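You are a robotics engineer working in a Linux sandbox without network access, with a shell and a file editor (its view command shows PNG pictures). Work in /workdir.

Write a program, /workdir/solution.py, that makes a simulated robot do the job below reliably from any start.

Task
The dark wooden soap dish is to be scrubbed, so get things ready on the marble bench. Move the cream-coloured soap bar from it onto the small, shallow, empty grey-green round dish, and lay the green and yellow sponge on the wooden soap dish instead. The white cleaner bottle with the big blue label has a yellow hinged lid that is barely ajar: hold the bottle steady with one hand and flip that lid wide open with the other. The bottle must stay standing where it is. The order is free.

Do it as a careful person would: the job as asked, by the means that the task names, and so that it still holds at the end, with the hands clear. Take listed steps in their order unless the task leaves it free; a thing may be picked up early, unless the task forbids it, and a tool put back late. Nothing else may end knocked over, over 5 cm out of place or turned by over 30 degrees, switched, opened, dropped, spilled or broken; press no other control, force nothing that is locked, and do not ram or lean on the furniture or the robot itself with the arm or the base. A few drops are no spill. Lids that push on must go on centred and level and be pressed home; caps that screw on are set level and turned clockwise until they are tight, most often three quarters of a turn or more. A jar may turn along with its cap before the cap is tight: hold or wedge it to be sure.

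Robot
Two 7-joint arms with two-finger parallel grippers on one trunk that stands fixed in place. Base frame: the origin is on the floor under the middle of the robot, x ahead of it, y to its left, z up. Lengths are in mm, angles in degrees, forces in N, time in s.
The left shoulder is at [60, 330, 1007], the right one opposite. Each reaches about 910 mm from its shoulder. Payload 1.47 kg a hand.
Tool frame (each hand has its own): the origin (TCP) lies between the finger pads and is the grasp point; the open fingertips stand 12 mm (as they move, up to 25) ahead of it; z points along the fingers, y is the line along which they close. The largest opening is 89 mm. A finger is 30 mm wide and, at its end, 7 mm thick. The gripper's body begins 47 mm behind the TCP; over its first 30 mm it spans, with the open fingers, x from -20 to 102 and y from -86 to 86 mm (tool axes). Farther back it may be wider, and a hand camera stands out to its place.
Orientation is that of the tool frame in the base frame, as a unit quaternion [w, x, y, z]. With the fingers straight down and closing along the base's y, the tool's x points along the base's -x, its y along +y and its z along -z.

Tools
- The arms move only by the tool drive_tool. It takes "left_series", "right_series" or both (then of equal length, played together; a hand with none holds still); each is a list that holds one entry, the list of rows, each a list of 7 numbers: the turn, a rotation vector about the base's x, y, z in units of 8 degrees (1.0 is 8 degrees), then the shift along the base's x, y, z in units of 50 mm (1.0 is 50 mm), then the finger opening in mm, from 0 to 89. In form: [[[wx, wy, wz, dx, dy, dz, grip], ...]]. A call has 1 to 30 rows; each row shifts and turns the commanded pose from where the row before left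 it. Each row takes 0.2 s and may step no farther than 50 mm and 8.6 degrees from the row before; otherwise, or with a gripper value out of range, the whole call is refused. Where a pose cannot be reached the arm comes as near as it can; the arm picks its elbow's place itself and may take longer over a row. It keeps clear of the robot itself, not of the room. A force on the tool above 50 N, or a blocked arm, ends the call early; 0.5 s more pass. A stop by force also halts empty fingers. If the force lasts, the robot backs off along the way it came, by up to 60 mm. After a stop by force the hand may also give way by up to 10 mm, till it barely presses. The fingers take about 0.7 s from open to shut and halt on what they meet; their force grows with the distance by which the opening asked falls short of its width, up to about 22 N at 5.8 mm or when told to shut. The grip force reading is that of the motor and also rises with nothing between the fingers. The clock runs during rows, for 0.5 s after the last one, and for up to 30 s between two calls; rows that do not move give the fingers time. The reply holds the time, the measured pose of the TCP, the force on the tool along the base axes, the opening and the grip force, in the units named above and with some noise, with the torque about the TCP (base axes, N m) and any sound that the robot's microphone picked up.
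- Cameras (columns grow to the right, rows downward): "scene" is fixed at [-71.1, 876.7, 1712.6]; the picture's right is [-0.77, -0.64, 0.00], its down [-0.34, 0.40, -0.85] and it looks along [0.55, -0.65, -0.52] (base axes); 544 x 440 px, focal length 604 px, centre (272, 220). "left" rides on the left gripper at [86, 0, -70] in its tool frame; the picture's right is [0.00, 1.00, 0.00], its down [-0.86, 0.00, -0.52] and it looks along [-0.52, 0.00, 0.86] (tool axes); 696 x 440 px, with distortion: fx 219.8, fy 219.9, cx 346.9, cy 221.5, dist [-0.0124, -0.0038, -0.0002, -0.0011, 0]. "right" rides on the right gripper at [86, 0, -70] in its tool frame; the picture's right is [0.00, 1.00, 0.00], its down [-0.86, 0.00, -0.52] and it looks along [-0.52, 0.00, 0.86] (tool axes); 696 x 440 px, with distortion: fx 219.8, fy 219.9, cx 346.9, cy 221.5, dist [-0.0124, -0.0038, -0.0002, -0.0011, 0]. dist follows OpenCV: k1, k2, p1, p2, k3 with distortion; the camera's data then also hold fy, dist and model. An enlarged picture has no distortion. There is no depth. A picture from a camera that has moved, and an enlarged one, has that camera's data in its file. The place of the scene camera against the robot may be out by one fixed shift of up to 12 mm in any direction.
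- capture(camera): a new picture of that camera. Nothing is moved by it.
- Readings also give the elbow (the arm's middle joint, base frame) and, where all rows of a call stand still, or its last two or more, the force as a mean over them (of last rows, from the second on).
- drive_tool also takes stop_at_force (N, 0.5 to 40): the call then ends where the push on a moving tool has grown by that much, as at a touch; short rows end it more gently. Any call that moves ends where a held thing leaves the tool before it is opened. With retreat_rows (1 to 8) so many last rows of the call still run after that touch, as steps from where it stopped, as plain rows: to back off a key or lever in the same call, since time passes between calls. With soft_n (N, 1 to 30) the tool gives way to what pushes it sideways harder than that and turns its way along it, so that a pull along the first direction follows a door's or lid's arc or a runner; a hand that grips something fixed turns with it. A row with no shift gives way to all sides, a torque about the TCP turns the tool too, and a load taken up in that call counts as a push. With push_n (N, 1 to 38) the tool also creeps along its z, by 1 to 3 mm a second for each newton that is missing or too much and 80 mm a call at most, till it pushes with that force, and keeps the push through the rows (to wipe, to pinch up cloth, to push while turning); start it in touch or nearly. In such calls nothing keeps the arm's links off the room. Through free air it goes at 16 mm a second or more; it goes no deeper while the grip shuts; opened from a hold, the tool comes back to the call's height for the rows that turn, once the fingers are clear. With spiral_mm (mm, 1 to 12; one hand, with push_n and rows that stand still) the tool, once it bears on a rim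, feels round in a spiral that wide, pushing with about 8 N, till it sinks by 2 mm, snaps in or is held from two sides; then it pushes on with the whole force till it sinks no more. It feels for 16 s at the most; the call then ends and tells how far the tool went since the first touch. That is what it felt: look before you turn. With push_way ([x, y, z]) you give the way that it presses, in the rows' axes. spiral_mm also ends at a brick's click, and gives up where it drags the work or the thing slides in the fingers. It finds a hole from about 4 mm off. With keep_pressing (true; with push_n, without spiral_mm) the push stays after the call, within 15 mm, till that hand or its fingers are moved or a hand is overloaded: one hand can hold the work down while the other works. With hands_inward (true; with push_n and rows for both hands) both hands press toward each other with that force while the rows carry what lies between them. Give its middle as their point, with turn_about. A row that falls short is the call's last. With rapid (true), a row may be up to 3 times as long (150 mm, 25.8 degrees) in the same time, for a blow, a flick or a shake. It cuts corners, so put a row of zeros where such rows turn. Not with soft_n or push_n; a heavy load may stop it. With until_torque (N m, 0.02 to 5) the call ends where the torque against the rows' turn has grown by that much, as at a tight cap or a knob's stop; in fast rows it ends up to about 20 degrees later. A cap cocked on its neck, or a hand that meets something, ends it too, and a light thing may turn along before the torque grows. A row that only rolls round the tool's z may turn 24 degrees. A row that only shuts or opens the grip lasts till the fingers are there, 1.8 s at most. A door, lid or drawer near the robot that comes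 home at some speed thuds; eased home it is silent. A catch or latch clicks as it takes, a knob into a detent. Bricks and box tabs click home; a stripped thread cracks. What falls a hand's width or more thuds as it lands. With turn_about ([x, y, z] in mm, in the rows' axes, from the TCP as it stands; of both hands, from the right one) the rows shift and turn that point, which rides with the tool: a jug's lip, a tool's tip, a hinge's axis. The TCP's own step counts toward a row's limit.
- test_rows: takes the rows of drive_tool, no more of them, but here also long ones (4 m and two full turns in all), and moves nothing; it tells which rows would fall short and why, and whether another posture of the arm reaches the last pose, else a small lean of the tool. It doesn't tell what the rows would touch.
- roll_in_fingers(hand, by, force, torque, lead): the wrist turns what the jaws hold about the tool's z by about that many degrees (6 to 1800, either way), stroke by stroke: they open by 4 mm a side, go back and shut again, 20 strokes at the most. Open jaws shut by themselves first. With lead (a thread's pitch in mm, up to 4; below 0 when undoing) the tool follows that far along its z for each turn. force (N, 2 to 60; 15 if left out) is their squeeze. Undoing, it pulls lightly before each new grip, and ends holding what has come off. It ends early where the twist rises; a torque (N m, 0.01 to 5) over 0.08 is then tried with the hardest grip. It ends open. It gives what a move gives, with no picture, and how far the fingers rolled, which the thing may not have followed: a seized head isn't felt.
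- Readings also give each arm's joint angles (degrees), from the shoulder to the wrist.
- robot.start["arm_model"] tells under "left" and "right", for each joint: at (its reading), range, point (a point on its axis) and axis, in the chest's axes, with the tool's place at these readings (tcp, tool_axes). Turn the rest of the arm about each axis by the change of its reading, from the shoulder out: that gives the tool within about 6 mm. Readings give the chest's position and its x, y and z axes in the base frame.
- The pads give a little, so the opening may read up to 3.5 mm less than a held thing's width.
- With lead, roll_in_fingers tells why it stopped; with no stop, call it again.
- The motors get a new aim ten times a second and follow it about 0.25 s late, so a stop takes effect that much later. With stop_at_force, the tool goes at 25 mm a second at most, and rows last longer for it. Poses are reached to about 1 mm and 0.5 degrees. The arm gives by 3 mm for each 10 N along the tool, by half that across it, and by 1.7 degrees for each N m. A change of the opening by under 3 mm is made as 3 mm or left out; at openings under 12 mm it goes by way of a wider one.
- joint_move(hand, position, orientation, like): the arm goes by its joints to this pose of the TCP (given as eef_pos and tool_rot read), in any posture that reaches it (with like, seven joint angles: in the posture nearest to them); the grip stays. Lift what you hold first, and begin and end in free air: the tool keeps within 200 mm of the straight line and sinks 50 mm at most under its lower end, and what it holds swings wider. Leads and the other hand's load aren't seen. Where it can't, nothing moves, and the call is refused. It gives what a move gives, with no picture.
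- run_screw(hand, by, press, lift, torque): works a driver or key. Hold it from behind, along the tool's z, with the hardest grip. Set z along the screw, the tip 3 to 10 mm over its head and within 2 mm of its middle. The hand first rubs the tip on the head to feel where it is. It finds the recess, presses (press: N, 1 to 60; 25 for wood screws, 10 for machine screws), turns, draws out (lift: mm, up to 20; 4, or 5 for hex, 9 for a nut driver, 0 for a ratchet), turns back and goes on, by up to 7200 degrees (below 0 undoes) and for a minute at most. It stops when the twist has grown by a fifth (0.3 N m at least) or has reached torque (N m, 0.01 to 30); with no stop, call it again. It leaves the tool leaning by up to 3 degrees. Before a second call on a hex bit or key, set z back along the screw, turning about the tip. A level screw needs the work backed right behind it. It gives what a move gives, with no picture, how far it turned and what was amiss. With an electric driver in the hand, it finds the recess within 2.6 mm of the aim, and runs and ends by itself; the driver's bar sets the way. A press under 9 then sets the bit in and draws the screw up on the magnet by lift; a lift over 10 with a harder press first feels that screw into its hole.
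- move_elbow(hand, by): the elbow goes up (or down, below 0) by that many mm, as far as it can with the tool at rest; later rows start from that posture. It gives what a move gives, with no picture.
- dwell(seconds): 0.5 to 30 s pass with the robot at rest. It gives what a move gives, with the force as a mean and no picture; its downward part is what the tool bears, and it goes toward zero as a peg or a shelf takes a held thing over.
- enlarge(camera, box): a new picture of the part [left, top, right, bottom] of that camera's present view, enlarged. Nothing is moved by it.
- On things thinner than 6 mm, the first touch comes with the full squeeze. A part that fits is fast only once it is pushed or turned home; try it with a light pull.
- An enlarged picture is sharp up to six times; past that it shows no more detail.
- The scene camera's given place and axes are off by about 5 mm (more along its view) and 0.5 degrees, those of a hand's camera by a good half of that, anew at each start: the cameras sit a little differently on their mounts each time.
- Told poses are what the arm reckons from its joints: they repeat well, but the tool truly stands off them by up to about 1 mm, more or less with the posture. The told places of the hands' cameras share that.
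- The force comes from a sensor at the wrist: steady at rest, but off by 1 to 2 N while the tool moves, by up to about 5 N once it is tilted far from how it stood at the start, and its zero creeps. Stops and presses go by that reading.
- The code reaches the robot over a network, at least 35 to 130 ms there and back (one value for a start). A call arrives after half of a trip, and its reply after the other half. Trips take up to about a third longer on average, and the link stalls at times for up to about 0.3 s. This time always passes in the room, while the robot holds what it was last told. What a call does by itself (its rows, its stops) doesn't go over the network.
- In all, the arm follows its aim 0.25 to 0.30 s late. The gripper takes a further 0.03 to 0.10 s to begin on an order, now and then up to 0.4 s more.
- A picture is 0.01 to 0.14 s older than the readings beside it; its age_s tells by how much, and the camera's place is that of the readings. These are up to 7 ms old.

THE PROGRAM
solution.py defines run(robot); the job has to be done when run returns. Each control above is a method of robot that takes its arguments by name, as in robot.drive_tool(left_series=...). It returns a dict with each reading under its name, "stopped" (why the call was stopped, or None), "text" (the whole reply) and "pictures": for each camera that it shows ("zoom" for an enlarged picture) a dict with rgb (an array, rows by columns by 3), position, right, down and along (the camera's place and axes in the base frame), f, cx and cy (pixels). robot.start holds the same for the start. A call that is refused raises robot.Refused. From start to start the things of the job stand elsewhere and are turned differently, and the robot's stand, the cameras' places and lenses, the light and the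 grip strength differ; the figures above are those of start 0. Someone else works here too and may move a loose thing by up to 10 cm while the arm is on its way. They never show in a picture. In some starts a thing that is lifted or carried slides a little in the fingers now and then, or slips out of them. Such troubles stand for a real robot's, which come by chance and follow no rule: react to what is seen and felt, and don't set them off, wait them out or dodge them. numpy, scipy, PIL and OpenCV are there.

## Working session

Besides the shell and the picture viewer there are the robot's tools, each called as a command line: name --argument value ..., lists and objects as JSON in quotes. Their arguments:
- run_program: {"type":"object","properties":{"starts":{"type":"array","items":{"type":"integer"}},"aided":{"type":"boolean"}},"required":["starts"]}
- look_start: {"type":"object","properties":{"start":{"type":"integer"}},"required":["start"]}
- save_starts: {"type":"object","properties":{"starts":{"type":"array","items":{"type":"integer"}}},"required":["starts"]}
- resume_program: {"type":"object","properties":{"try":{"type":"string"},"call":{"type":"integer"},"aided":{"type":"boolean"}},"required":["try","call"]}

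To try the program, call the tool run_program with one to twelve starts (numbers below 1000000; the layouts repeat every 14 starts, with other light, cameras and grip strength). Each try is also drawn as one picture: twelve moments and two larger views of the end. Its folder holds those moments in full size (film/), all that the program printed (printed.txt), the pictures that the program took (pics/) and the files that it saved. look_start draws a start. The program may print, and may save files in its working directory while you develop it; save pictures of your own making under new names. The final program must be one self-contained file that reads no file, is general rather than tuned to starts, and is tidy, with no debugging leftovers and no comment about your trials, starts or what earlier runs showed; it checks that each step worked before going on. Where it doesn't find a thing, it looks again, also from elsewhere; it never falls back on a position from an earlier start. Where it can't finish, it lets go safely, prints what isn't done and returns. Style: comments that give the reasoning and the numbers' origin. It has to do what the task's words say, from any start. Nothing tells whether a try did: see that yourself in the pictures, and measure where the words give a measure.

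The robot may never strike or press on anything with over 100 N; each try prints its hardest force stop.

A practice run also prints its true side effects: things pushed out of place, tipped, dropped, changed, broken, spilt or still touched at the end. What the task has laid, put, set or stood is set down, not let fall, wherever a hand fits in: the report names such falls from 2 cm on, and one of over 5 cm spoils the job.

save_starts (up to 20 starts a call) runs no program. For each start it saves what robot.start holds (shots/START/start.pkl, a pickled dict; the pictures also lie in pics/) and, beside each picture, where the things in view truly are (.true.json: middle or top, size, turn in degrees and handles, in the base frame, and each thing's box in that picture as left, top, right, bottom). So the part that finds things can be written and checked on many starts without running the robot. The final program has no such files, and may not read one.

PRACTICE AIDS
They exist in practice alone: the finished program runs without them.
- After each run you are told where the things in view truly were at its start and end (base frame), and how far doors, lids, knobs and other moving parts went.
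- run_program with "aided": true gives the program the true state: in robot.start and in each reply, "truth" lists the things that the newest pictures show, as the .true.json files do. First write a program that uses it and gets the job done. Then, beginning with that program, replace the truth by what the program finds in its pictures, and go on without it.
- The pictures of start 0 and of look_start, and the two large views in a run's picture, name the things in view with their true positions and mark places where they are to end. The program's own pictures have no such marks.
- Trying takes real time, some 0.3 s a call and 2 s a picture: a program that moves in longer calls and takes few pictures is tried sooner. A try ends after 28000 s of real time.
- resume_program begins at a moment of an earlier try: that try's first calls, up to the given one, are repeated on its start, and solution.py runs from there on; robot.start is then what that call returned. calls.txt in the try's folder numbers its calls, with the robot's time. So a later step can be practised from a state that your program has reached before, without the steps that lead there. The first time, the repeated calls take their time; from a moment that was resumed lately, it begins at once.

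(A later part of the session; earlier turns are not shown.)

```bash
cd /workdir && cat src/e_act.py
```

```text
# ---------------------------------------------------------------- working the robot

class Hands:
    """The two arms with their newest readings."""

    def __init__(self, robot):
        self.robot, self.readings = robot, dict(robot.start)
        self.arms = {hand: Arm(robot.start, hand) for hand in HANDS}
        self.asked = {hand: OPEN for hand in HANDS}

    def call(self, control, **arguments):
        reply = getattr(self.robot, control)(**arguments)
        self.readings.update(reply)
        return reply

    def tool(self, hand):
        w, x, y, z = self.readings[hand + "_tool_rot"]
        return pose(self.readings[hand + "_eef_pos"], Rotation.from_quat([x, y, z, w]).as_matrix())

    def joints(self, hand):
        return np.array(self.readings[hand + "_joint angles"])

    def width(self, hand):
        return self.readings[hand + "_gripper_width"]

    def holds(self, hand):
        """Empty fingers that are not shut read under 0.5 N; even the sponge's edge resists with 2 N."""
        return self.readings[hand + "_grasp_force"] > 1.2

    def balls(self, hand):
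        return np.concatenate(self.arms[hand].balls(self.joints(hand), min(self.width(hand), OPEN)))

    def play(self, hand, rows, **options):
        """Run the rows, 30 to a call; returns why they were stopped, or None."""
        for first in range(0, len(rows), 30):
            series = {hand + "_series": [np.array(rows[first:first + 30], float).tolist()]}
            stopped = self.call("drive_tool", **series, **options)["stopped"]
            if stopped:
                DEBUG("stopped", hand, stopped)
                return stopped
        return None

    def drive(self, hand, goals, step, **options):
        """Move straight from goal to goal, by at most step mm and 6 degrees a row."""
        rows, at = [], self.tool(hand)
        for goal in goals:
            shift = goal[:3, 3] - at[:3, 3]
            turn = Rotation.from_matrix(goal[:3, :3] @ at[:3, :3].T).as_rotvec(degrees=True)
            count = int(max(np.linalg.norm(shift) / step, np.linalg.norm(turn) / 6)) + 1
            rows += count * [[*turn / count / 8, *shift / count / 50, self.asked[hand]]]
            at = goal
        # The arm follows 0.3 s late; a still row lets it arrive before it is read.
        return self.play(hand, rows + [[0] * 6 + [self.asked[hand]]], **options)

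    def reach(self, hand, goals, step, **options):
        """Drive to where nothing should be in the way, and make sure that the hand got there."""
        stopped = self.drive(hand, goals, step, **options)
        miss = np.linalg.norm(self.tool(hand)[:3, 3] - goals[-1][:3, 3])
        if stopped or miss > 10:     # an arm that bore on something springs back by up to 5 mm
            raise Retry(f"the {hand} hand did not finish its move ({stopped or 'out of reach'})")

    def grip(self, hand, *openings):
        self.asked[hand] = openings[-1]
        self.play(hand, [[0] * 6 + [opening] for opening in (*openings, openings[-1])])

    def swing(self, hand, postures):
        """Go through the postures by the joints; returns whether the arm kept to them.

        Short pieces leave joint_move no reason to choose a way or a posture of its own.
        """
        for start, end in zip(postures, postures[1:]):
            for q in np.linspace(start, end, int(np.abs(end - start).max() / 40) + 2)[1:]:
                tool = self.arms[hand].chain(q)[0]
                x, y, z, w = Rotation.from_matrix(tool[:3, :3]).as_quat().tolist()
                try:
                    reply = self.call("joint_move", hand=hand, position=tool[:3, 3].tolist(),
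                                      orientation=[w, x, y, z], like=q.tolist())
                except self.robot.Refused:
                    DEBUG("refused", q)
                    return False
                if reply["stopped"]:
                    raise Retry(f"the {hand} arm was stopped on its way ({reply['stopped']})")
                if np.abs(self.joints(hand) - q).max() > 20:
                    DEBUG("strayed", q, self.joints(hand))
                    return False
        return True


class Eyes:
    """The cameras on the two hands. They are nearer and truer than the scene camera."""

    def __init__(self, hands):
        self.hands = hands
        self.shift = {hand: np.zeros(3) for hand in HANDS}
        self.clearness = {hand: 0.6 for hand in HANDS}   # with less, the told place is the better one

    def calibrate(self, hand):
        """Find the camera's true place; returns whether the fingers stood out clearly for it."""
        picture = self.hands.call("capture", camera=hand)["pictures"][hand]
        shift, clearness = camera_shift(View(picture, np.zeros(3)), self.hands.width(hand))
        DEBUG("calibrate", hand, shift, round(clearness, 2))
        if clearness > self.clearness[hand]:
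            self.shift[hand], self.clearness[hand] = shift, clearness
        return clearness > 0.8

    def view(self, hand, centre=None, radius=None):
        """A new view, enlarged round a centre that looks small, with the arms blanked out."""
        box, depth = None, np.inf
        if centre is not None:
            lens = self.hands.robot.start["pictures"][hand]
            *across, depth = carried(np.linalg.inv(self.hands.tool(hand) @ MOUNT), [centre])[0]
            scale = lens["f"] / max(depth, 1)
            pixel, size = np.multiply(across, scale) + [lens["cx"], lens["cy"]], lens["rgb"].shape[1::-1]
            if radius * scale < 170 and (pixel > 0).all() and (pixel < size).all():
                box = np.clip([pixel - radius * scale, pixel + radius * scale], 0, size).astype(int).ravel().tolist()
        if box:
            picture = self.hands.call("enlarge", camera=hand, box=box)["pictures"]["zoom"]
        else:
            picture = self.hands.call("capture", camera=hand)["pictures"][hand]
        view = View(picture, self.shift[hand])
        balls = np.concatenate([self.hands.balls(each) for each in HANDS])
        depths = view.depth(balls[:, :3])
        return view.without(balls=balls[(depths > balls[:, 3] + 10) & (depths < depth)])

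    def survey(self, known):
        """The bench and the things on it, from both cameras. known is how they lay before."""
        bench = Bench([self.view(hand) for hand in HANDS])
        yellow = [np.float32(view.tints[..., 2] > 0.6) for view in bench.views]
        x, y, _ = next(bench.patches(yellow, BENCH_Z + HINGE_HEIGHT, 24))
        bottle = fit_bottle([self.view(hand, (x, y, BENCH_Z + 130), 130) for hand in HANDS],
                            Thing("bottle", x, y, BENCH_Z, 0.0))
        things = {"bottle": bottle} if bottle else {}
        for name in ("sponge", "soap", "dish", "tray"):      # those that may hide others come first
            heights = [BENCH_Z] if name in SEAT else [BENCH_Z + 3, BENCH_Z + SEAT["dish"]]
            thing = find_flat(bench, name, heights, things.values()) or self.find_covered(name, things, known)
            if thing:
                things[name] = thing
        for name in things.keys() & SQUEEZE.keys():
            # What a load lies on tells its height better than the pictures do.
            views = [view.without(hiding(things, name)) for view in bench.views]
            things[name] = fit_flat(views, replace(things[name], z=resting_height(things, name)), 12)[0]
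        bench.map_clutter(things.values())
        return bench, things

    def find_covered(self, name, things, known):
        """A dish under a load is where it is expected, unless its rim peeps out somewhere else."""
        expected = covered(name, things, known)
        if expected is None:
            return None
        seen, fit, sight = self.measure(things | {name: expected}, name, HANDS)
        DEBUG("  covered", expected, seen, round(fit, 2), round(sight, 2), "moved", round(seen.distance(expected), 1))
        # So short a piece of rim gives the middle only to about 10 mm.
        return seen if seen.distance(expected) > 13 and fit > 0.58 and sight > 0.2 else expected

    def close_ups(self, things, name, cameras):
        return [self.view(hand, things[name].pose[:3, 3], 100).without(hiding(things, name)) for hand in cameras]

    def measure(self, things, name, cameras, reach=48):
        """The thing's place anew, how well it fits there (0 to 1), and how much of it is in sight."""
        known = things[name]
        if name != "bottle":
            return fit_flat(self.close_ups(things, name, cameras), known, reach)
        cap = CapFit([self.view(hand, hinge(known)[:3, 3], 100) for hand in cameras], known)
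        bottle = cap.refine(known, (8, 4, 2, 1, 0.4), lid=3)
        return bottle, cap.overlap(bottle), 1.0

    def came_along(self, things, name, shift):
        """Whether a load that was let go fits clearly better where the hand's shift would take it."""
        views, load = self.close_ups(things, name, HANDS), things[name]
        moved = Thing(name, *(load.pose[:3, 3] + shift), load.yaw)
        DEBUG("  along", round(fit_flat(views, moved, 12)[1], 2), round(fit_flat(views, load, 12)[1], 2))
        return fit_flat(views, moved, 12)[1] > fit_flat(views, load, 12)[1] + 0.15


def hiding(things, name):
    """The other things that stand high enough to hide part of this one."""
    return [thing for thing in things.values() if thing.name != name and thing.name not in SEAT]


def covered(name, things, known):
    """A dish that is nowhere in sight is under a load: the one that is, or was, at its last place."""
    if name not in known:
        # As the task says, the soap is on the tray to begin with.
        first = name == "tray" and "soap" in things
        return replace(things["soap"], name=name, z=BENCH_Z) if first else None
    dish, loads = known[name], [load for load in SQUEEZE if name in SEAT and load in things]
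    if any(things[load].distance(dish) < ON_TOP for load in loads):
        return dish
    for load in loads:
        if load in known and known[load].distance(dish) < ON_TOP:    # they were moved together
            return replace(things[load], name=name, z=BENCH_Z)
    return dish if any(things[load].distance(dish) < 2 * ON_TOP for load in loads) else None


def resting_height(things, name):
    """A load lies on a dish, on the bench, or aslant with one end on a rim."""
    load = replace(things[name], z=BENCH_Z - 10)     # its balls' middles are then level with the rims
    for dish in things.keys() & SEAT.keys():
        if things[dish].distance(load) < ON_TOP:
            return BENCH_Z + SEAT[dish]
    for dish in things.keys() & SEAT.keys():
        if box_gap(placed(load.pose, load_balls(name)), things[dish].pose, *boxes(things[dish])[0][1:]) < -8:
            return BENCH_Z + 0.6 * SIZE[dish][2]
    return BENCH_Z


# ---------------------------------------------------------------- the job

# The soap has to make room for the sponge, and an open lid would be in the way of the hands.
STEPS = {"soap": "the soap is not on the round dish",
         "sponge": "the sponge is not on the wooden soap dish",
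         "bottle": "the bottle's lid is not wide open"}
ONTO = {"soap": "dish", "sponge": "tray"}


class Job:
    # Poses (position, azimuth, pitch) of the left hand, mirrored for the right. All are well
    # above the bottle. A nearly level hand has the marble behind its fingers.
    LEVEL = (((560, 240, 1195), -10, 13), ((570, 330, 1195), 0, 10), ((560, 420, 1195), 10, 14))
    LOOKOUTS = (((470, 200, 1220), 0, 50), ((540, 340, 1260), 0, 55), ((500, 130, 1300), 0, 50))
    PARKED = ((480, 440, 1230), -10, 45)

    def __init__(self, robot):
        self.hands = Hands(robot)
        self.arms, self.eyes = self.hands.arms, Eyes(self.hands)
        self.bench, self.things, self.last_seen = None, {}, {}

    def posture(self, hand, position, azimuth, pitch):
        """The posture with the least twist in the arm for one of the poses above."""
        goal = pose(np.multiply(position, [1, SIDE[hand], 1]), aim(azimuth * SIDE[hand], pitch))
        q = self.arms[hand].postures(goal[None])[1]
        return q[np.abs(q[:, [2, 4, 6]]).sum(1).argmin()]

    def transit(self, hand, posture):
        for attempt in range(6):
            start = self.hands.joints(hand)
            if np.abs(start - posture).max() < 5:
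                return
            room = Room(self.last_seen | self.things, self.bench, self.hands.balls(OTHER[hand]))
            way = plan_transit(room, self.arms[hand], start, posture, OPEN, attempt)
            if way is None or attempt: DEBUG("transit", hand, attempt, way)
            if way is not None and self.hands.swing(hand, way):
                return
        raise Retry(f"there is no clear way for the {hand} arm")

    def park(self, hand):
        self.transit(hand, self.posture(hand, *self.PARKED))

    def calibrate(self):
        """Without a clear picture of its fingers a camera keeps its told place, good to about 3 mm."""
        for hand in HANDS:
            for place in self.LEVEL:
                self.transit(hand, self.posture(hand, *place))
                if self.eyes.calibrate(hand):
                    break

    def survey(self):
        """Look over the bench, and again from other places for as long as a thing is missing."""
        self.last_seen |= self.things
        views = []
        for place in self.LOOKOUTS:
            for hand in HANDS:
                self.transit(hand, self.posture(hand, *place))
            views.append(self.eyes.survey(self.last_seen))
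            self.bench, self.things = max(views, key=lambda seen: len(seen[1]))
            DEBUG("survey", self.bench.front, ERRORS(self, self.things.values()))
            if len(self.things) == len(SIZE):
                return

    def done(self, name):
        """Whether the last survey showed this thing as the task wants it."""
        thing = self.things.get(name)
        if name == "bottle":
            return thing is not None and thing.lid > LID_STOP - 20   # the fit reads up to 10 low
        dish = self.things.get(ONTO[name])
        if thing is None or dish is None:
            return False
        # Two measurements of 4 mm each lie between a load that is seated and what is seen of it.
        return thing.distance(dish) < 12 and (name == "soap" or abs(wrap(thing.yaw - dish.yaw, 180)) < 15)

    def possible(self, name):
        """Whether the things for this step are in sight, and no other load lies on its dish."""
        if name == "bottle":
            return name in self.things
        dish = self.things.get(ONTO[name])
        return name in self.things and dish is not None and all(
            self.things[load].distance(dish) > 2 * ON_TOP for load in ONTO if load != name and load in self.things)

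    def check(self, name, *cameras):
        """Measure the thing anew; a plan made for it holds only if it has stayed where it was."""
        known = self.things[name]
        seen, fit, sight = self.eyes.measure(self.things, name, cameras)
        DEBUG("  check", cameras, ERRORS(self, [seen]), round(fit, 2), round(sight, 2), "moved", round(seen.distance(known), 1))
        if fit < 0.45 or sight < 0.3:
            raise Retry(f"the {name} is not to be seen where it was")
        self.things[name] = seen
        if seen.distance(known) > 15 or abs(seen.yaw - known.yaw) > 15:
            raise Retry(f"the {name} has been moved")
        return seen

    def deliver(self, name):
        """Bring the load to its dish, or to a spot on the way where it can be gripped anew."""
        dish = self.things[ONTO[name]]
        seat = Thing(name, dish.x, dish.y, dish.z + SEAT[dish.name], dish.yaw if dish.name == "tray" else np.nan)
        rooms = {OTHER[hand]: Room(self.things, self.bench, np.concatenate(arm.balls(self.posture(hand, *self.PARKED), OPEN)))
                 for hand, arm in self.arms.items()}
        plan = plan_delivery(rooms, self.arms, self.things[name], seat)
        if plan is None:
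            raise Retry(f"there is no clear way for the {name}")
        hand = plan.hand
        DEBUG("plan", name, hand, round(plan.cost, 1), plan.goal, desc(self.things[name].pose @ plan.grasp), "y", plan.grasp[:3, 1].round(2).tolist(), round(plan.grasp[2, 3]), plan.way[:, :3, 3].round().tolist())
        self.park(OTHER[hand])
        self.transit(hand, plan.posture)
        for back in (45, 0):         # with a fresh look before each stretch
            self.hands.reach(hand, [backed(self.check(name, hand).pose @ plan.grasp, back)], 25, stop_at_force=6)
        self.hands.grip(hand, SIZE[name][1] + 6, SQUEEZE[name])
        DEBUG("gripped", self.hands.width(hand), self.hands.readings[hand + "_grasp_force"])
        if not self.hands.holds(hand):
            raise Retry(f"the fingers missed the {name}")
        self.carry(plan, dish if plan.goal.distance(seat) < 1 else None)

    def carry(self, plan, dish):
        """Take the gripped load to the plan's goal; if that fails, put it back where it was."""
        hand, name, hands = plan.hand, plan.goal.name, self.hands
        origin, passed = self.things[name], []
        lifted = raised(hands.tool(hand), plan.way[0, 2, 3] - hands.tool(hand)[2, 3])
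        try:
            for stage, goal in enumerate([lifted, *plan.way[1:]]):
                hands.reach(hand, [goal], 20 if stage else 8)
                passed.append(goal)
                carried_pose = hands.tool(hand) @ np.linalg.inv(plan.grasp)
                self.things[name] = Thing(name, *carried_pose[:3, 3], np.degrees(np.arctan2(*carried_pose[1::-1, 0])))
                DEBUG("   carry", stage, hands.width(hand), hands.readings[hand + "_grasp_force"], hands.readings[hand + "_force"])
                if not hands.holds(hand):
                    raise Retry(f"the {name} slipped out")
                if dish and stage >= 2:
                    self.check_dish(dish)
        except Retry:
            if hands.holds(hand):
                hands.drive(hand, passed[::-1], 20)
                self.set_down(hand, origin, plan.grasp)
            raise
        self.set_down(hand, plan.goal, plan.grasp)

    def check_dish(self, dish):
        """The load hides most of the dish, but a quarter of its rim tells whether it is still there."""
        seen, fit, sight = self.eyes.measure(self.things, dish.name, HANDS, reach=0)
        DEBUG("  dish", ERRORS(self, [seen]), round(fit, 2), round(sight, 2), "moved", round(seen.distance(dish), 1))
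        if sight > 0.25 and fit < 0.48:      # a rim scores 0.6 or more, bare marble about 0.3
            raise Retry(f"the {dish.name} has been moved")

    def set_down(self, hand, goal, grasp):
        """Lower the load till it bears, down to the bench if need be, let go and draw back."""
        hands, self.things[goal.name] = self.hands, goal
        lowest = raised(hands.tool(hand), BENCH_Z + grasp[2, 3] - 3 - hands.tool(hand)[2, 3])
        for attempt in range(6):
            if attempt:              # a sponge can cling to a fingertip; pinching it works it loose
                hands.grip(hand, SQUEEZE[goal.name])
            hands.drive(hand, [lowest], 2, stop_at_force=3)
            DEBUG("down", attempt, (hands.tool(hand) - goal.pose @ grasp)[:3, 3], hands.readings[hand + "_force"], hands.width(hand))
            hands.grip(hand, OPEN)
            released = hands.tool(hand)
            hands.reach(hand, [backed(released, 40)], 15)
            if not self.eyes.came_along(self.things, goal.name, (hands.tool(hand) - released)[:3, 3]):
                break
        hands.reach(hand, [backed(released, 80)], 15)

    def open_lid(self):
        plans = plan_flip(Room(self.things, self.bench), self.arms, self.things["bottle"])
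        if plans is None:
            raise Retry("there is no clear way to the bottle for both hands")
        hold, flip = plans
        DEBUG("hold", hold.hand, round(hold.cost, 1), desc(hold.grasp), hold.grasp[:3, 3], "flip", desc(flip.grasp))
        self.park(flip.hand)
        self.hold_bottle(hold)
        self.flip_lid(flip)
        self.park(flip.hand)
        self.hands.grip(hold.hand, min(self.hands.width(hold.hand) + 8, OPEN), OPEN)
        self.hands.reach(hold.hand, [backed(self.hands.tool(hold.hand), HOLD_STAND_OFF)], 15)

    def hold_bottle(self, plan):
        hand, hands = plan.hand, self.hands
        self.transit(hand, plan.posture)
        for back in (55, 0):         # this hand tells left from right, the parked one the distance
            hands.reach(hand, [backed(self.check("bottle", *HANDS).pose @ plan.grasp, back)], 25, stop_at_force=6)
        # The fingers pause just short of the bottle, so as to meet it slowly.
        across = SIZE["bottle"][int(abs(plan.grasp[1, 1]) > 0.7)]
        hands.grip(hand, min(across + 8, OPEN), across + 3, across - 8)
        DEBUG("held", hands.width(hand), hands.readings[hand + "_grasp_force"], hands.readings[hand + "_force"])
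        if abs(hands.width(hand) - across) > 5:
            raise Retry("the fingers did not close squarely on the bottle")

    def flip_lid(self, plan):
        """Slide a finger into the gap and take the lid round its hinge to the stop."""
        hand, hands = plan.hand, self.hands
        self.transit(hand, plan.posture)
        bottle = self.check("bottle", hand)
        # Along their closing line the holding fingers know the bottle's middle to a millimetre.
        holder = hands.tool(OTHER[hand])
        line = holder[:2, 1]
        x, y = [bottle.x, bottle.y] + line * (line @ (holder[:2, 3] - [bottle.x, bottle.y]))
        bottle = replace(bottle, x=x, y=y)
        DEBUG("  felt", ERRORS(self, [bottle]))
        hands.reach(hand, [nose_at(bottle, plan.grasp, 58, 9)], 15)
        sweep = [(34, 16)] + [(31, angle) for angle in range(30, 121, 10)]
        hands.reach(hand, [nose_at(bottle, plan.grasp, *place) for place in sweep], 3, stop_at_force=8)
        # The lid runs about 7 degrees ahead of the nose, and a light touch tells its stop.
        hands.drive(hand, [nose_at(bottle, plan.grasp, 31, angle) for angle in (130, 137, 144)], 2, stop_at_force=4)
        DEBUG("flipped", hands.readings[hand + "_force"])
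        self.things["bottle"] = replace(bottle, lid=LID_STOP)
        away = raised(hands.tool(hand), 45)
        hands.reach(hand, [away, backed(away, 70)], 15)

    def free_hands(self):
        """Draw the hands out of their work, an empty one first so that the bottle stays held."""
        for hand in sorted(HANDS, key=self.hands.holds):
            if self.hands.asked[hand] < OPEN:
                self.hands.grip(hand, OPEN)
            if self.hands.tool(hand)[2, 3] < BENCH_Z + 300:
                self.hands.drive(hand, [backed(self.hands.tool(hand), 70)], 15, stop_at_force=10)


def run(robot):
    """Look, do the first step that is still open, and look again: only a look counts a step as done."""
    job, undone = Job(robot), list(STEPS)
    SETUP(job)
    tries = dict.fromkeys(STEPS, 7)  # a step takes one, or up to three if its load changes hands
    for attempt in range(25):
        try:
            if attempt == 0:
                job.calibrate()
            job.survey()
            undone = [name for name in STEPS if not job.done(name)]
            step = next((name for name in undone if tries[name] and job.possible(name)), None)
            if step is None:
                break
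            tries[step] -= 1
            if step == "bottle":
                job.open_lid()
            else:
                job.deliver(step)
        except (Retry, robot.Refused) as trouble:
            print("Looking again:", trouble)
            DEBUG("RETRY", trouble)
            job.free_hands()
    if undone:
        print("Not done:", "; ".join(STEPS[name] for name in undone))
    else:
        print("Done: the soap and the sponge are in place and the lid is wide open.")
    FINISH(job)
```

```bash
cd /workdir && cat src/c_plan.py
```

```text
# ---------------------------------------------------------------- planning

def box_gap(balls, frame, centre, size):
    """The least distance from the balls (last axis but one) to a box given in frame."""
    local = (balls[..., :3] - frame[:3, 3]) @ frame[:3, :3] - centre
    outside = np.maximum(np.abs(local) - np.array(size) / 2, 0)
    return (np.sqrt((outside * outside).sum(-1)) - balls[..., 3]).min(-1)


def ball_gap(balls, others):
    a, b = balls[..., :3].astype(np.float32), others[:, :3].astype(np.float32)
    squares = (a * a).sum(-1)[..., None] + (b * b).sum(-1) - 2 * a @ b.T
    return ((np.sqrt(np.maximum(squares, 0)) - others[:, 3].astype(np.float32)).min(-1) - balls[..., 3]).min(-1)


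def boxes(thing):
    """Boxes (name, centre, size; in the thing's frame) that hold it."""
    length, width, height = SIZE[thing.name]
    if thing.name != "bottle":
        return [(thing.name, (0, 0, height / 2), (length, width, height))]
    # The bottle narrows to its neck from 150 mm up. A raised lid stands up to 45 mm over
    # the hinge and, wide open, reaches 42 mm behind it.
    back, top = (25, 230) if thing.lid < 30 else (62, 235 if thing.lid > 130 else 252)
    return [("bottle", (0, 0, 82), (length, width, 164)), ("bottle", (0, 0, 172), (42, 56, 16)),
            ("neck", (0, 0, 192), (40, 40, 26)),
            ("lid", ((25 - back) / 2, 0, (195 + top) / 2), (25 + back, 42, top - 195))]


@dataclass
class Leg:
    """A stretch of a planned motion, for many candidates at once."""
    poses: np.ndarray                # steps x candidates x 4 x 4
    opening: float
    touches: tuple = ()              # what the fingers and the load may come close to
    load: np.ndarray = None          # candidates x balls x 4, in the tool frame


@dataclass
class Room:
    """What an arm has to keep clear of: the bench, the things, the clutter and the other arm."""
    things: dict
    bench: object                    # a Bench, or None until it has been seen
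    other_arm: np.ndarray = None     # its balls
    ignored: tuple = ()

    # The gap that must be kept, and the gap from which on nothing more is gained. The tall
    # bottle would topple, so it gets more room than the flat things; the clutter's map
    # overstates heights, so it may be grazed.
    GAPS = {"bottle": (7, 45), "lid": (9, 45), "arm": (20, 70), "clutter": (-15, 35)}
    FLAT = (3, 22)

    def gaps(self, balls, skip=()):
        if "bench" not in skip:
            yield "bench", (balls[..., 2] - balls[..., 3]).min(-1) - BENCH_Z
        for thing in self.things.values():
            for name, centre, size in boxes(thing):
                if name not in skip + self.ignored:
                    yield name, box_gap(balls, thing.pose, centre, size)
        if self.bench is not None:
            yield "clutter", self.bench.gap(balls)
        else:                        # unseen, anything may stand on it up to 300 mm high
            yield "clutter", box_gap(balls, np.eye(4), (1000, 0, BENCH_Z), (1040, 3000, 600))
        if self.other_arm is not None:
            yield "arm", ball_gap(balls, self.other_arm)

    def near_by(self, thing):
        """What the fingers that hold the thing cannot help coming close to."""
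        return (thing.name, "bench", *(name for name in SEAT if name in self.things
                                       and self.things[name].distance(thing) < ON_TOP))

    def crowding(self, arm, q, opening, touches=(), load=None):
        """Per obstacle, how much too near the arm comes: 0 with room to spare, 1 at the limit."""
        body, fingers = arm.balls(q, opening)
        if load is not None:
            tool = arm.chain(q)[0]
            fingers = np.concatenate(
                [fingers, np.concatenate([carried(tool, load[..., :3]), load[..., 3:]], -1)], -2)
        out = {}
        for name, gap in [*self.gaps(body), *self.gaps(fingers, touches)]:
            least, ample = self.GAPS.get(name, self.FLAT)
            out[name] = np.maximum(out.get(name, 0), (ample - gap) / (ample - least))
        return out

    def rate(self, arm, index, q, legs):
        """Follow candidates (index) through the legs from postures q.

        Returns the rows of q that get through, their costs and their last postures.
        """
        rows, cost, worst = np.arange(len(q)), np.zeros(len(q)), {}
        for leg in legs:
            for goals in leg.poses:
                if not len(rows):
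                    return rows, cost[rows], q
                before = q
                q, good = arm.solve(goals[index[rows]], q, 4)
                step = np.abs(q - before).max(1)
                good &= arm.allowed(q) & (step < 45)       # a larger step is a wrist flipping over
                # A stretched elbow and a straight wrist both make the arm's answer uncertain.
                near = {"stretch": (60 - q[:, 3]) / 25, "straight": (22 - np.abs(q[:, 5])) / 22}
                near.update(self.crowding(arm, q, leg.opening, leg.touches,
                                          None if leg.load is None else leg.load[index[rows]]))
                for name, value in near.items():
                    seen = worst.setdefault(name, np.zeros(len(cost)))
                    seen[rows] = np.maximum(seen[rows], value)
                    good &= value <= 1
                cost[rows] += step / 400
                rows, q = rows[good], q[good]
        for name, seen in worst.items():
            cost += (3 if name in self.GAPS else 1) * seen ** 2
        return rows, cost[rows], q


@dataclass
class Plan:
    hand: str
    cost: float
    posture: np.ndarray              # the joint angles in which to begin
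    grasp: np.ndarray = None         # the tool's pose in the thing's frame
    way: np.ndarray = None           # the tool poses through which a load is carried
    goal: Thing = None


STAND_OFF = 110.0                    # a hand looks at its work from this far back along the fingers
ON_TOP = 35.0                        # a load whose middle is this near to a dish's lies on it


def grasps(name):
    """Grasps across the width, and their costs. For more reach the hand leans along the load.

    Less gladly it is tilted sideways or, on the soap, whose turn on the round dish is free,
    swivelled. The fingers' lowest corner stays 9 mm over the underside, and so 4 mm over the
    tray's rim, or, less gladly, high enough to clear a dish that stands close by.
    """
    _, width, height = SIZE[name]
    azimuth, lean, roll, clear, tilt, swivel = combinations(
        (0, 180), np.arange(0, 51, 10), (0, 180), (9, 24), (0, -15, 15), (0, -15, 15) if name == "soap" else (0,))
    cost = lean / 100 + (clear - 9) / 3 + np.abs(tilt) / 5 + np.abs(swivel) / 5
    cost += (roll == 180) * (lean / 40) ** 2             # a camera under a leaning hand sees poorly
    # A tilted hand is always low, and 3 mm lower still, or its upper finger would hardly bite.
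    usable, clear = (tilt == 0) | (clear == 9), clear - 3 * (tilt != 0)
    sunk = fingertip(SQUEEZE[name] if name == "sponge" else width)
    reach = sunk * np.cos(np.radians(lean)) + 15.5 * np.sin(np.radians(lean)) + width / 2 * np.tan(np.radians(np.abs(tilt)))
    grasp = pose([0, 0, height / 2], about("z", swivel) @ about("x", tilt)) @ pose(
        vector(0, 0, clear + reach - height / 2), aim(azimuth, 90 - lean, roll))
    return grasp[usable], cost[usable]


def carry_ways(bench, thing, goal, count):
    """Random ways for the thing to the goal: lifted, over two points, and above the goal.

    What slips from a low hand lands softly where it was, so height costs, and so does
    coming near the bench's edge. Returns poses (4 x count), the goal's yaws and the costs.
    """
    if np.isnan(goal.yaw):
        turn = RANDOM.uniform(-180, 180, count)
    else:
        turn = wrap(goal.yaw - thing.yaw, 180) + 180 * RANDOM.choice([-1, 0, 0, 1], count)
    low = max(thing.z + 25, goal.z + 25, BENCH_Z + 30)
    height = low + RANDOM.choice([0, 0, 0, 0, 25, 90, 230], count)
    start, end = np.array([thing.x, thing.y]), np.array([goal.x, goal.y])
    spread = RANDOM.choice([0, 0.1, 0.25], count)[:, None] * (thing.distance(goal) + 100)
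    detour = RANDOM.normal(size=(count, 2)) * spread
    poses, least_x = [], min(thing.x, goal.x)
    for share, z in ((0, low), (1 / 3, height), (2 / 3, height), (1, low)):
        xy, yaw = np.tile(start + share * (end - start), (count, 1)), thing.yaw + share * turn
        if 0 < share < 1:
            xy += detour + RANDOM.normal(size=(count, 2)) * spread / 2
            yaw += RANDOM.normal(size=count) * spread[:, 0] / 5
        least_x = np.minimum(least_x, xy[:, 0])
        poses.append(pose(vector(xy[:, 0], xy[:, 1], z), about("z", yaw)))
    poses = np.array(poses)
    length = np.linalg.norm(np.diff(poses[..., :3, 3], axis=0), axis=-1).sum(0)
    cost = length / 500 + (height - low) / 40 + (np.maximum(0, bench.front + 45 - least_x) / 20) ** 2
    return poses, thing.yaw + turn, cost


def plan_move(room, arm, hand, thing, goal, count):
    """Choose grasp, posture and way together, since the grasp decides how far the arm reaches."""
    grasp, grasp_cost = grasps(thing.name)
    at = thing.pose @ grasp
    index, first = arm.postures(backed(at, STAND_OFF))
    room = replace(room, things={**room.things, thing.name: thing})
    legs = [Leg(between(backed(at, STAND_OFF), at, 3), OPEN, room.near_by(thing))]
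    rows, cost, q = room.rate(arm, index, first, legs)
    if not len(rows):
        return None
    # Draw the ways' grasps, the cheaper ones more often.
    cost = cost + grasp_cost[index[rows]]
    odds = 1 / (3 + cost - cost.min()) ** 2
    pick = RANDOM.choice(len(rows), count, p=odds / odds.sum())
    grasp, first = grasp[index[rows[pick]]], first[rows[pick]]
    way, yaw, way_cost = carry_ways(room.bench, thing, goal, count)
    way, down = way @ grasp, pose([goal.x, goal.y, goal.z], about("z", yaw)) @ grasp
    load, held = placed(np.linalg.inv(grasp), load_balls(thing.name)), SQUEEZE[thing.name]
    steps = int(np.clip(thing.distance(goal) / 130 + 2, 3, 6))
    legs = [Leg(way[:1], held, room.near_by(thing), load),
            *(Leg(between(a, b, steps), held, (), load) for a, b in zip(way, way[1:])),
            Leg(down[None], held, room.near_by(goal), load),
            Leg(between(down, backed(down, 80), 2), OPEN, room.near_by(goal))]
    rows, rated, _ = replace(room, ignored=(thing.name,)).rate(arm, np.arange(count), q[pick], legs)
    if not len(rows):
        return None
    total = rated + way_cost[rows] + cost[pick[rows]]
    best = rows[total.argmin()]
    return Plan(hand, total.min(), first[best], grasp[best], way[:, best], replace(goal, yaw=yaw[best]))


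def resting_places(room, thing, goal):
    """Bare spots where the thing could change hands, those with the least detour first."""
    x = room.bench.front + RANDOM.uniform(55, 270, 400)
    y = RANDOM.uniform(min(thing.y, goal.y) - 100, max(thing.y, goal.y) + 60, 400)
    yaw = RANDOM.uniform(-90, 90, 400)
    balls = placed(pose(vector(x, y, BENCH_Z), about("z", yaw)), load_balls(thing.name))
    gap = np.min([gap for _, gap in room.gaps(balls, (thing.name, "bench"))], 0)
    detour = np.hypot(x - thing.x, y - thing.y) + np.hypot(x - goal.x, y - goal.y)
    # Both arms reach best near the middle.
    order = np.argsort(detour + 0.5 * np.abs(y) + RANDOM.uniform(0, 150, 400))
    return [Thing(thing.name, x[i], y[i], BENCH_Z, yaw[i]) for i in order if gap[i] > 25]


def plan_delivery(rooms, arms, thing, goal):
    """The next move toward the goal: straight there, or to a spot where a hand can take it on."""
    def best_move(start, end, count):
        plans = [plan_move(rooms[hand], arms[hand], hand, start, end, count) for hand in HANDS]
        return min(filter(None, plans), key=lambda plan: plan.cost, default=None)

    best = best_move(thing, goal, 3000)
    least = best.cost if best else np.inf
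    relay = 1.5                      # the cost of setting down and picking up once more
    for spot in resting_places(replace(rooms["left"], other_arm=None), thing, goal)[:40]:
        if least < 4.5:              # roomy enough to search no further
            break
        second = best_move(spot, goal, 500)
        if second and second.cost + relay < least:
            first = best_move(thing, spot, 500)
            if first and first.cost + relay + second.cost < least:
                best, least = first, first.cost + relay + second.cost
    return best


HOLD_STAND_OFF = 115.0


def holds():
    """Grasps on the bottle's straight part, across its thickness or, less gladly, its width."""
    azimuth, pitch, roll, height = combinations((0, 90, 180, 270), (0, 15, 30), (0, 180), (90, 125))
    wide = azimuth % 180 == 0
    # Across the thickness the TCP stops short of the middle, to keep the palm off the bottle.
    short = np.where(wide, 0, 12) + pitch / 2
    tool = pose(vector(0, 0, height), aim(azimuth, pitch, roll))
    return pose(about("z", azimuth) @ vector(-short, 0, 0)[..., None] @ [1]) @ tool, 2.5 * wide + pitch / 60


def hinge(bottle):
    """The hinge's frame: x toward the shut lid's tab, y along the hinge, z up."""
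    return bottle.pose @ pose([-CAP_RADIUS, 0, HINGE_HEIGHT])


def flips():
    """Ways to use one finger of the open hand as a spatula under the lid.

    Its pad faces up and 30 degrees toward the hinge, and an edge of it, the nose, goes into
    the gap: the tip when the hand comes from the front, a long edge when it comes from the
    side. Coming from the front the finger has to slope down, to pass over the cap later.
    Returns the tool poses with the nose at the hinge, and their costs.
    """
    side, extra, finger = combinations(np.arange(-120, 121, 15), (-12, 0, 10), (-1, 1))
    pitch = np.maximum(0, 32 * np.cos(np.radians(side)) + extra)
    z = aim(180 + side, pitch)[..., 2]
    normal = np.array([-0.5, 0, 0.866])
    normal = normal - z * (z @ normal)[:, None]
    y = -finger[:, None] * normal / np.linalg.norm(normal, axis=1, keepdims=True)
    rotation = np.stack([np.cross(y, z), y, z], -1)
    inward = -rotation[:, 0, [0, 2]] / np.linalg.norm(rotation[:, 0, [0, 2]], axis=1, keepdims=True)
    nose = vector(15.5 * np.clip(inward[:, 0] / 0.7, -1, 1), finger * OPEN / 2,
                  fingertip(OPEN) - 8 * np.clip(1 - inward[:, 1] / 0.7, 0, 1))
    return pose(rotation=rotation) @ pose(-nose), np.maximum(0, np.abs(side) - 60) / 40 + np.abs(extra) / 30


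def nose_at(bottle, flip, radius, angle):
    """The tool poses that put the nose at this radius and angle about the hinge."""
    angle = np.radians(angle)
    return hinge(bottle) @ pose(vector(radius * np.cos(angle), 0, radius * np.sin(angle))) @ flip


def flip_ready(bottle, flip):
    """Where the flipping hand waits and looks: in front of the gap and well back from it."""
    return backed(nose_at(bottle, flip, 58, 9), 60)


def rate_flips(room, arm, bottle, flip, index, q):
    sweep = np.array([nose_at(bottle, flip, r, a) for r, a in ((58, 9), (34, 16), (31, 60), (31, 100), (31, 145))])
    away = raised(sweep[-1], 45)
    legs = [Leg(np.array([*sweep, away, backed(away, 70)]), OPEN, ("neck",))]
    return replace(room, ignored=("lid",)).rate(arm, index, q, legs)


def plan_flip(room, arms, bottle):
    """The best pair of a hold for one hand and a flip for the other, or None."""
    (hold, hold_cost), (flip, flip_cost) = holds(), flips()
    # A lid that stands half open takes up all the room that it will sweep through.
    swept, best = replace(room, things={**room.things, "bottle": replace(bottle, lid=90)}), None
    for holder in HANDS:
        flipper, at = OTHER[holder], bottle.pose @ hold
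        index, first = arms[holder].postures(backed(at, HOLD_STAND_OFF))
        legs = [Leg(between(backed(at, HOLD_STAND_OFF), at, 3), OPEN, ("bottle",))]
        rows, rated, held = swept.rate(arms[holder], index, first, legs)
        rated = rated + hold_cost[index[rows]]
        which, ready = arms[flipper].postures(flip_ready(bottle, flip))
        usable = rate_flips(room, arms[flipper], bottle, flip, which, ready)[0]
        which, ready = which[usable], ready[usable]
        for k in np.argsort(rated)[:12]:
            both = replace(room, other_arm=np.concatenate(arms[holder].balls(held[k], 60)))
            ok, cost, _ = rate_flips(both, arms[flipper], bottle, flip, which, ready)
            cost = cost + flip_cost[which[ok]] + rated[k]
            if len(ok) and (best is None or cost.min() < best[0].cost):
                row = ok[cost.argmin()]
                best = (Plan(holder, cost.min(), first[rows[k]], hold[index[rows[k]]]),
                        Plan(flipper, cost.min(), ready[row], flip[which[row]]))
    return best


def plan_transit(room, arm, start, end, opening, attempt):
    """A clear way in joint space, straight or over one random posture; None if there is none."""
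    spread = RANDOM.uniform(0.1, 1, (300, 1)) * [25, 30, 20, 25, 40, 40, 40]
    via = (start + end) / 2 + RANDOM.normal(size=(300, 7)) * spread
    via[:, 1] = np.maximum(via[:, 1] - RANDOM.uniform(0, 30, 300), -50)   # leaning back lifts the hand
    via[0] = (start + end) / 2
    via = np.clip(via, np.minimum(arm.low, start), np.maximum(arm.high, start))
    share = np.linspace(0, 1, 11)[1:, None, None]
    q = np.concatenate([start + share * (via - start), via + share * (end - via)])
    ends = room.crowding(arm, np.array([start, end]), opening)
    cost = (np.abs(via - start).max(1) + np.abs(end - via).max(1)) / 200
    cost[0] -= 0.15 if attempt == 0 else -9
    for name, value in room.crowding(arm, q, opening).items():
        value = value.max(0).clip(0)
        given = max(ends[name].max(), 0)
        cost += np.where(value > max(0.8, given + 0.02), np.inf, 3 * np.maximum(value, given) ** 2)
    if not np.isfinite(cost.min()):
        return None
    return [start, end] if cost.argmin() == 0 else [start, via[cost.argmin()], end]
```

```bash
cd /workdir && cat /tmp/y4.py; echo ------; cat /tmp/y1.py; echo ------; cat /tmp/o1.py; echo -----; cat dev/debug.py; echo ----; cat dev/fromtruth.py; cat build_dev.sh; ls /tmp/*.pkl; ls dev; ls
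```

```text
exec(open('/tmp/y1.py').read())
DS=pickle.load(open('/tmp/bottle_pairs.pkl','rb'))
def gap_support(view,bottle):
    r=vector(*(circle(24)[:,None]*np.array([6,10,14,17])[:,None]).reshape(-1,2).T,204.5)
    pts=carried(bottle.pose,r)
    hull=cv2.convexHull(view.project(cap_parts(bottle)[1]).astype(np.float32))
    vis=np.array([cv2.pointPolygonTest(hull,tuple(map(float,p)),False)<0 for p in view.project(pts)])
    b=view.sample(view.tints,pts[None])[0,:,0]
    top=view.sample(view.tints,carried(hinge(bottle)@pose(rotation=about('y',-bottle.lid)),vector(*(circle(12)*10+[20,0]).T,7.5))[None])[0,:,0]
    return (np.nanmedian(top)-b)[vis]
seen={}; OUT=[]
for a,b,T in DS:
    T=Thing(**T)
    if T.lid>40 or seen.get(a['start'],0)>=1: continue
    seen[a['start']]=seen.get(a['start'],0)+1
    views=[View(r['pic'],r['shift']) for r in (a,b)]; caps=[CapFit([v],T) for v in views]
    rows=[]
    for k in range(12):
        y0=T.yaw+7+30*k; cs=[c.refine(replace(T,yaw=y0,lid=20),(4,2,1,.4)) for c in caps]
        yaws=y0+np.arange(-20.,21); L=ndimage.gaussian_filter1d(sum(label_support(v,c,yaws) for v,c in zip(views,cs)),2)
        y=yaws[L.argmax()]; cs=[c.refine(replace(t,yaw=y),(1,.4)) for c,t in zip(caps,cs)]
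        g=np.concatenate([gap_support(v,c) for v,c in zip(views,cs)])
        rows.append((wrap(y-T.yaw),L.max(),sum(c.score(t) for c,t in zip(caps,cs)),np.nansum(np.clip(g,0,1)-0.55),len(g),np.nanmean(g) if len(g) else 0))
    rows=np.array(rows); ok=np.abs(rows[:,0])<12; back=np.abs(wrap(rows[:,0]-180))<15; oth=~ok&~back&(np.abs(wrap(rows[:,0],180))>20)
    t=rows[ok][rows[ok,1].argmax()]; bk=rows[back][rows[back,1].argmax()] if back.any() else rows[6]
    print('%5d l%2d'%(a['start'],a['start']%14),'err %3.0f L %3.0f back %3.0f other %3.0f | sil-back %4.0f -other %4.0f | gap %5.1f (n%d %.2f) back %5.1f (n%d %.2f)'%(t[0],t[1],bk[1],rows[oth,1].max(),t[2]-bk[2],t[2]-rows[oth,2].max(),t[3],t[4],t[5],bk[3],bk[4],bk[5]))
------
import sys; __name__='x'
exec(open('/tmp/o1.py').read())
def pairs(pattern):
    R=load(pattern)
    for i,(a,b) in enumerate(zip(R,R[1:])):
        if 'survey' in a['fn'][:3] and 'measure' not in a['fn'] and a['hand']=='left' and b['hand']=='right' and a['pic'].get('dist') is None and b['pic'].get('dist') is None and 'grab' not in a['fn']:
            yield a,b
------
exec(open('/workdir/dev/offline.py').read())
DEBUG=lambda *a:None
exec(open('/workdir/src/d_see.py').read()); exec(open('/workdir/src/e_act.py').read().replace('SETUP','print')); exec(open('/workdir/dev/data.py').read())
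def mkview(r,centre):
    v=View(r['pic'],r['shift']); S=r['S']
    balls=np.concatenate([np.concatenate(arms(r)[h].balls(np.array(S[h+'_joint angles']),min(S[h+'_gripper_width'],89))) for h in HANDS])
    balls=allballs(r)
    d=v.depth(balls[:,:3]); return v.without(balls=balls[(d>balls[:,3]+10)&(d<v.depth(centre))])
def samples(tags):
  for f in sorted(glob.glob('/workdir/runs/030_*/offsets.pkl')):
    for k,d in enumerate(pickle.load(open(f,'rb'))):
        if d['tag'] not in tags: continue
        r=d['recs'][-1]; T=from_truth(r['T']); b=Thing(**d['belief']); things={n:Thing(**t) for n,t in r['things'].items()}
        if T[d['name']].distance(b)>15 and d['tag']!='carry': continue
        yield f.split('/')[-2][-2:]+'#%d'%k,d,T,b,things,[mkview(r,b.pose[:3,3]).without(hiding(things,b.name)) for r in d['recs']]
def evidence(views,t):
    s=outline_support(views,t,np.array([[t.x,t.y,t.yaw]]),1.5)[0]
    return np.nansum(s-0.4)/len(s)*len(views)
if __name__=='__main__':
  for id,d,T,b,things,views in samples(sys.argv[1].split(',')):
    u=T[b.name]; f0,s0,g0=fit_flat(views,b,0); f1,s1,g1=fit_flat(views,b,48)
    print(id,d['tag'],b.name,'off %2.0f'%u.distance(b),'| place s%.2f g%.2f e%.2f | wide err %2.0f mv %2.0f s%.2f g%.2f e%.2f | true e%.2f'%(s0,g0,evidence(views,f0),f1.distance(u),f1.distance(b),s1,g1,evidence(views,f1),evidence(views,fit_flat(views,u,0)[0])))
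-----
import pickle,time
np.set_printoptions(precision=1,suppress=True,linewidth=250)
Thing.__repr__=lambda t:'%s(%.0f %.0f %.0f y%.0f%s)'%(t.name,t.x,t.y,t.z,t.yaw,' lid%.0f'%t.lid if t.name=='bottle' else '')
_J=[]; RECORD=[]; _T={}
def DEBUG(*a):
    with open('log.txt','a') as f: print('%5.0f'%(_J[0].hands.readings['t'] if _J else 0),*a,file=f)
def desc(P):
    z=P[:3,2]; return 'az %.0f pitch %.0f cam %s'%(np.degrees(np.arctan2(z[1],z[0])),np.degrees(np.arcsin(-z[2])),P[:3,0].round(1))
def SETUP(job):
    _J.append(job); call=job.hands.call
    def wrapped(control,**k):
        r=call(control,**k)
        if control in('capture','enlarge'):
            for t in r.get('truth',[]):
                n=t['name']
                if n in _T and n in('soap dish','trinket dish','cream cleaner') and np.linalg.norm(np.subtract(t['centre'],_T[n]['centre']))>4: DEBUG('  !! moved',n,_T[n]['centre'],t['centre'])
                _T[n]=t
            RECORD.append(dict(hand=k['camera'],fn=[f.f_code.co_name for f in (sys._getframe(1),sys._getframe(2),sys._getframe(3),sys._getframe(4),sys._getframe(5))],pic=list(r['pictures'].values())[0],T=dict(_T),things={n:vars(t).copy() for n,t in job.things.items()},shift=job.eyes.shift[k['camera']],S={k:v for k,v in job.hands.readings.items() if k not in('pictures','truth','text')}))
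        return r
    job.hands.call=wrapped
import sys
def ERRORS(job,things):
    T=from_truth(_T); out=[]
    for t in things:
        s=repr(t)
        if t.name in T:
            u=T[t.name]; s+='[%.1f %.1f %.0f y%.0f%s]'%(t.x-u.x,t.y-u.y,t.z-u.z,0 if t.name=='dish' else wrap(t.yaw-u.yaw,360 if t.name=='bottle' else 180),' lid%.0f'%u.lid if t.name=='bottle' else '')
        out.append(s)
    return ' '.join(out)
def FINISH(job):
    pickle.dump(RECORD,open('looks.pkl','wb'))

----
def from_truth(T):
    out={}
    for n,t in T.items():
        k={'soap bar':'soap','trinket dish':'dish','soap dish':'tray','cream cleaner':'bottle','sponge':'sponge'}.get(n)
        if not k: continue
        x,y,z=t['centre']
        if k=='sponge':
            c=np.array(t['corners'])[:,:2];e=[c[1]-c[0],c[2]-c[1]];e=max(e,key=np.linalg.norm)
            out[k]=Thing(k,x,y,z-16,np.degrees(np.arctan2(e[1],e[0])))
        else:
            out[k]=Thing(k,x,y,t['foot_top_z'][0],t['yaw']-90)
    if 'bottle' in out and 'cream cleaner flip lid' in T: out['bottle'].lid=T['cream cleaner flip lid']['now']
    return out
cd /workdir; cat src/a_head.py src/b_arm.py src/c_plan.py src/d_see.py src/e_act.py dev/fromtruth.py dev/debug.py > solution.py
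/tmp/bottle_pairs.pkl
/tmp/dishlooks.pkl
/tmp/res.pkl
/tmp/scene0.pkl
/tmp/scene1.pkl
/tmp/scene10.pkl
/tmp/scene11.pkl
/tmp/scene12.pkl
/tmp/scene13.pkl
/tmp/scene2.pkl
/tmp/scene3.pkl
/tmp/scene4.pkl
/tmp/scene5.pkl
/tmp/scene6.pkl
/tmp/scene7.pkl
/tmp/scene8.pkl
/tmp/scene9.pkl
aided_eyes.py
cal.pkl
cling.py
data.py
debug.py
drops.py
fakemove.py
fromtruth.py
kin.py
lg.sh
mont.py
offline.py
offsets.py
resume.py
showlooks.py
src_before_polish
build_aided.sh
build_dev.sh
dev
pics
runs
shots
solution.py
src
start0
tru.py
```

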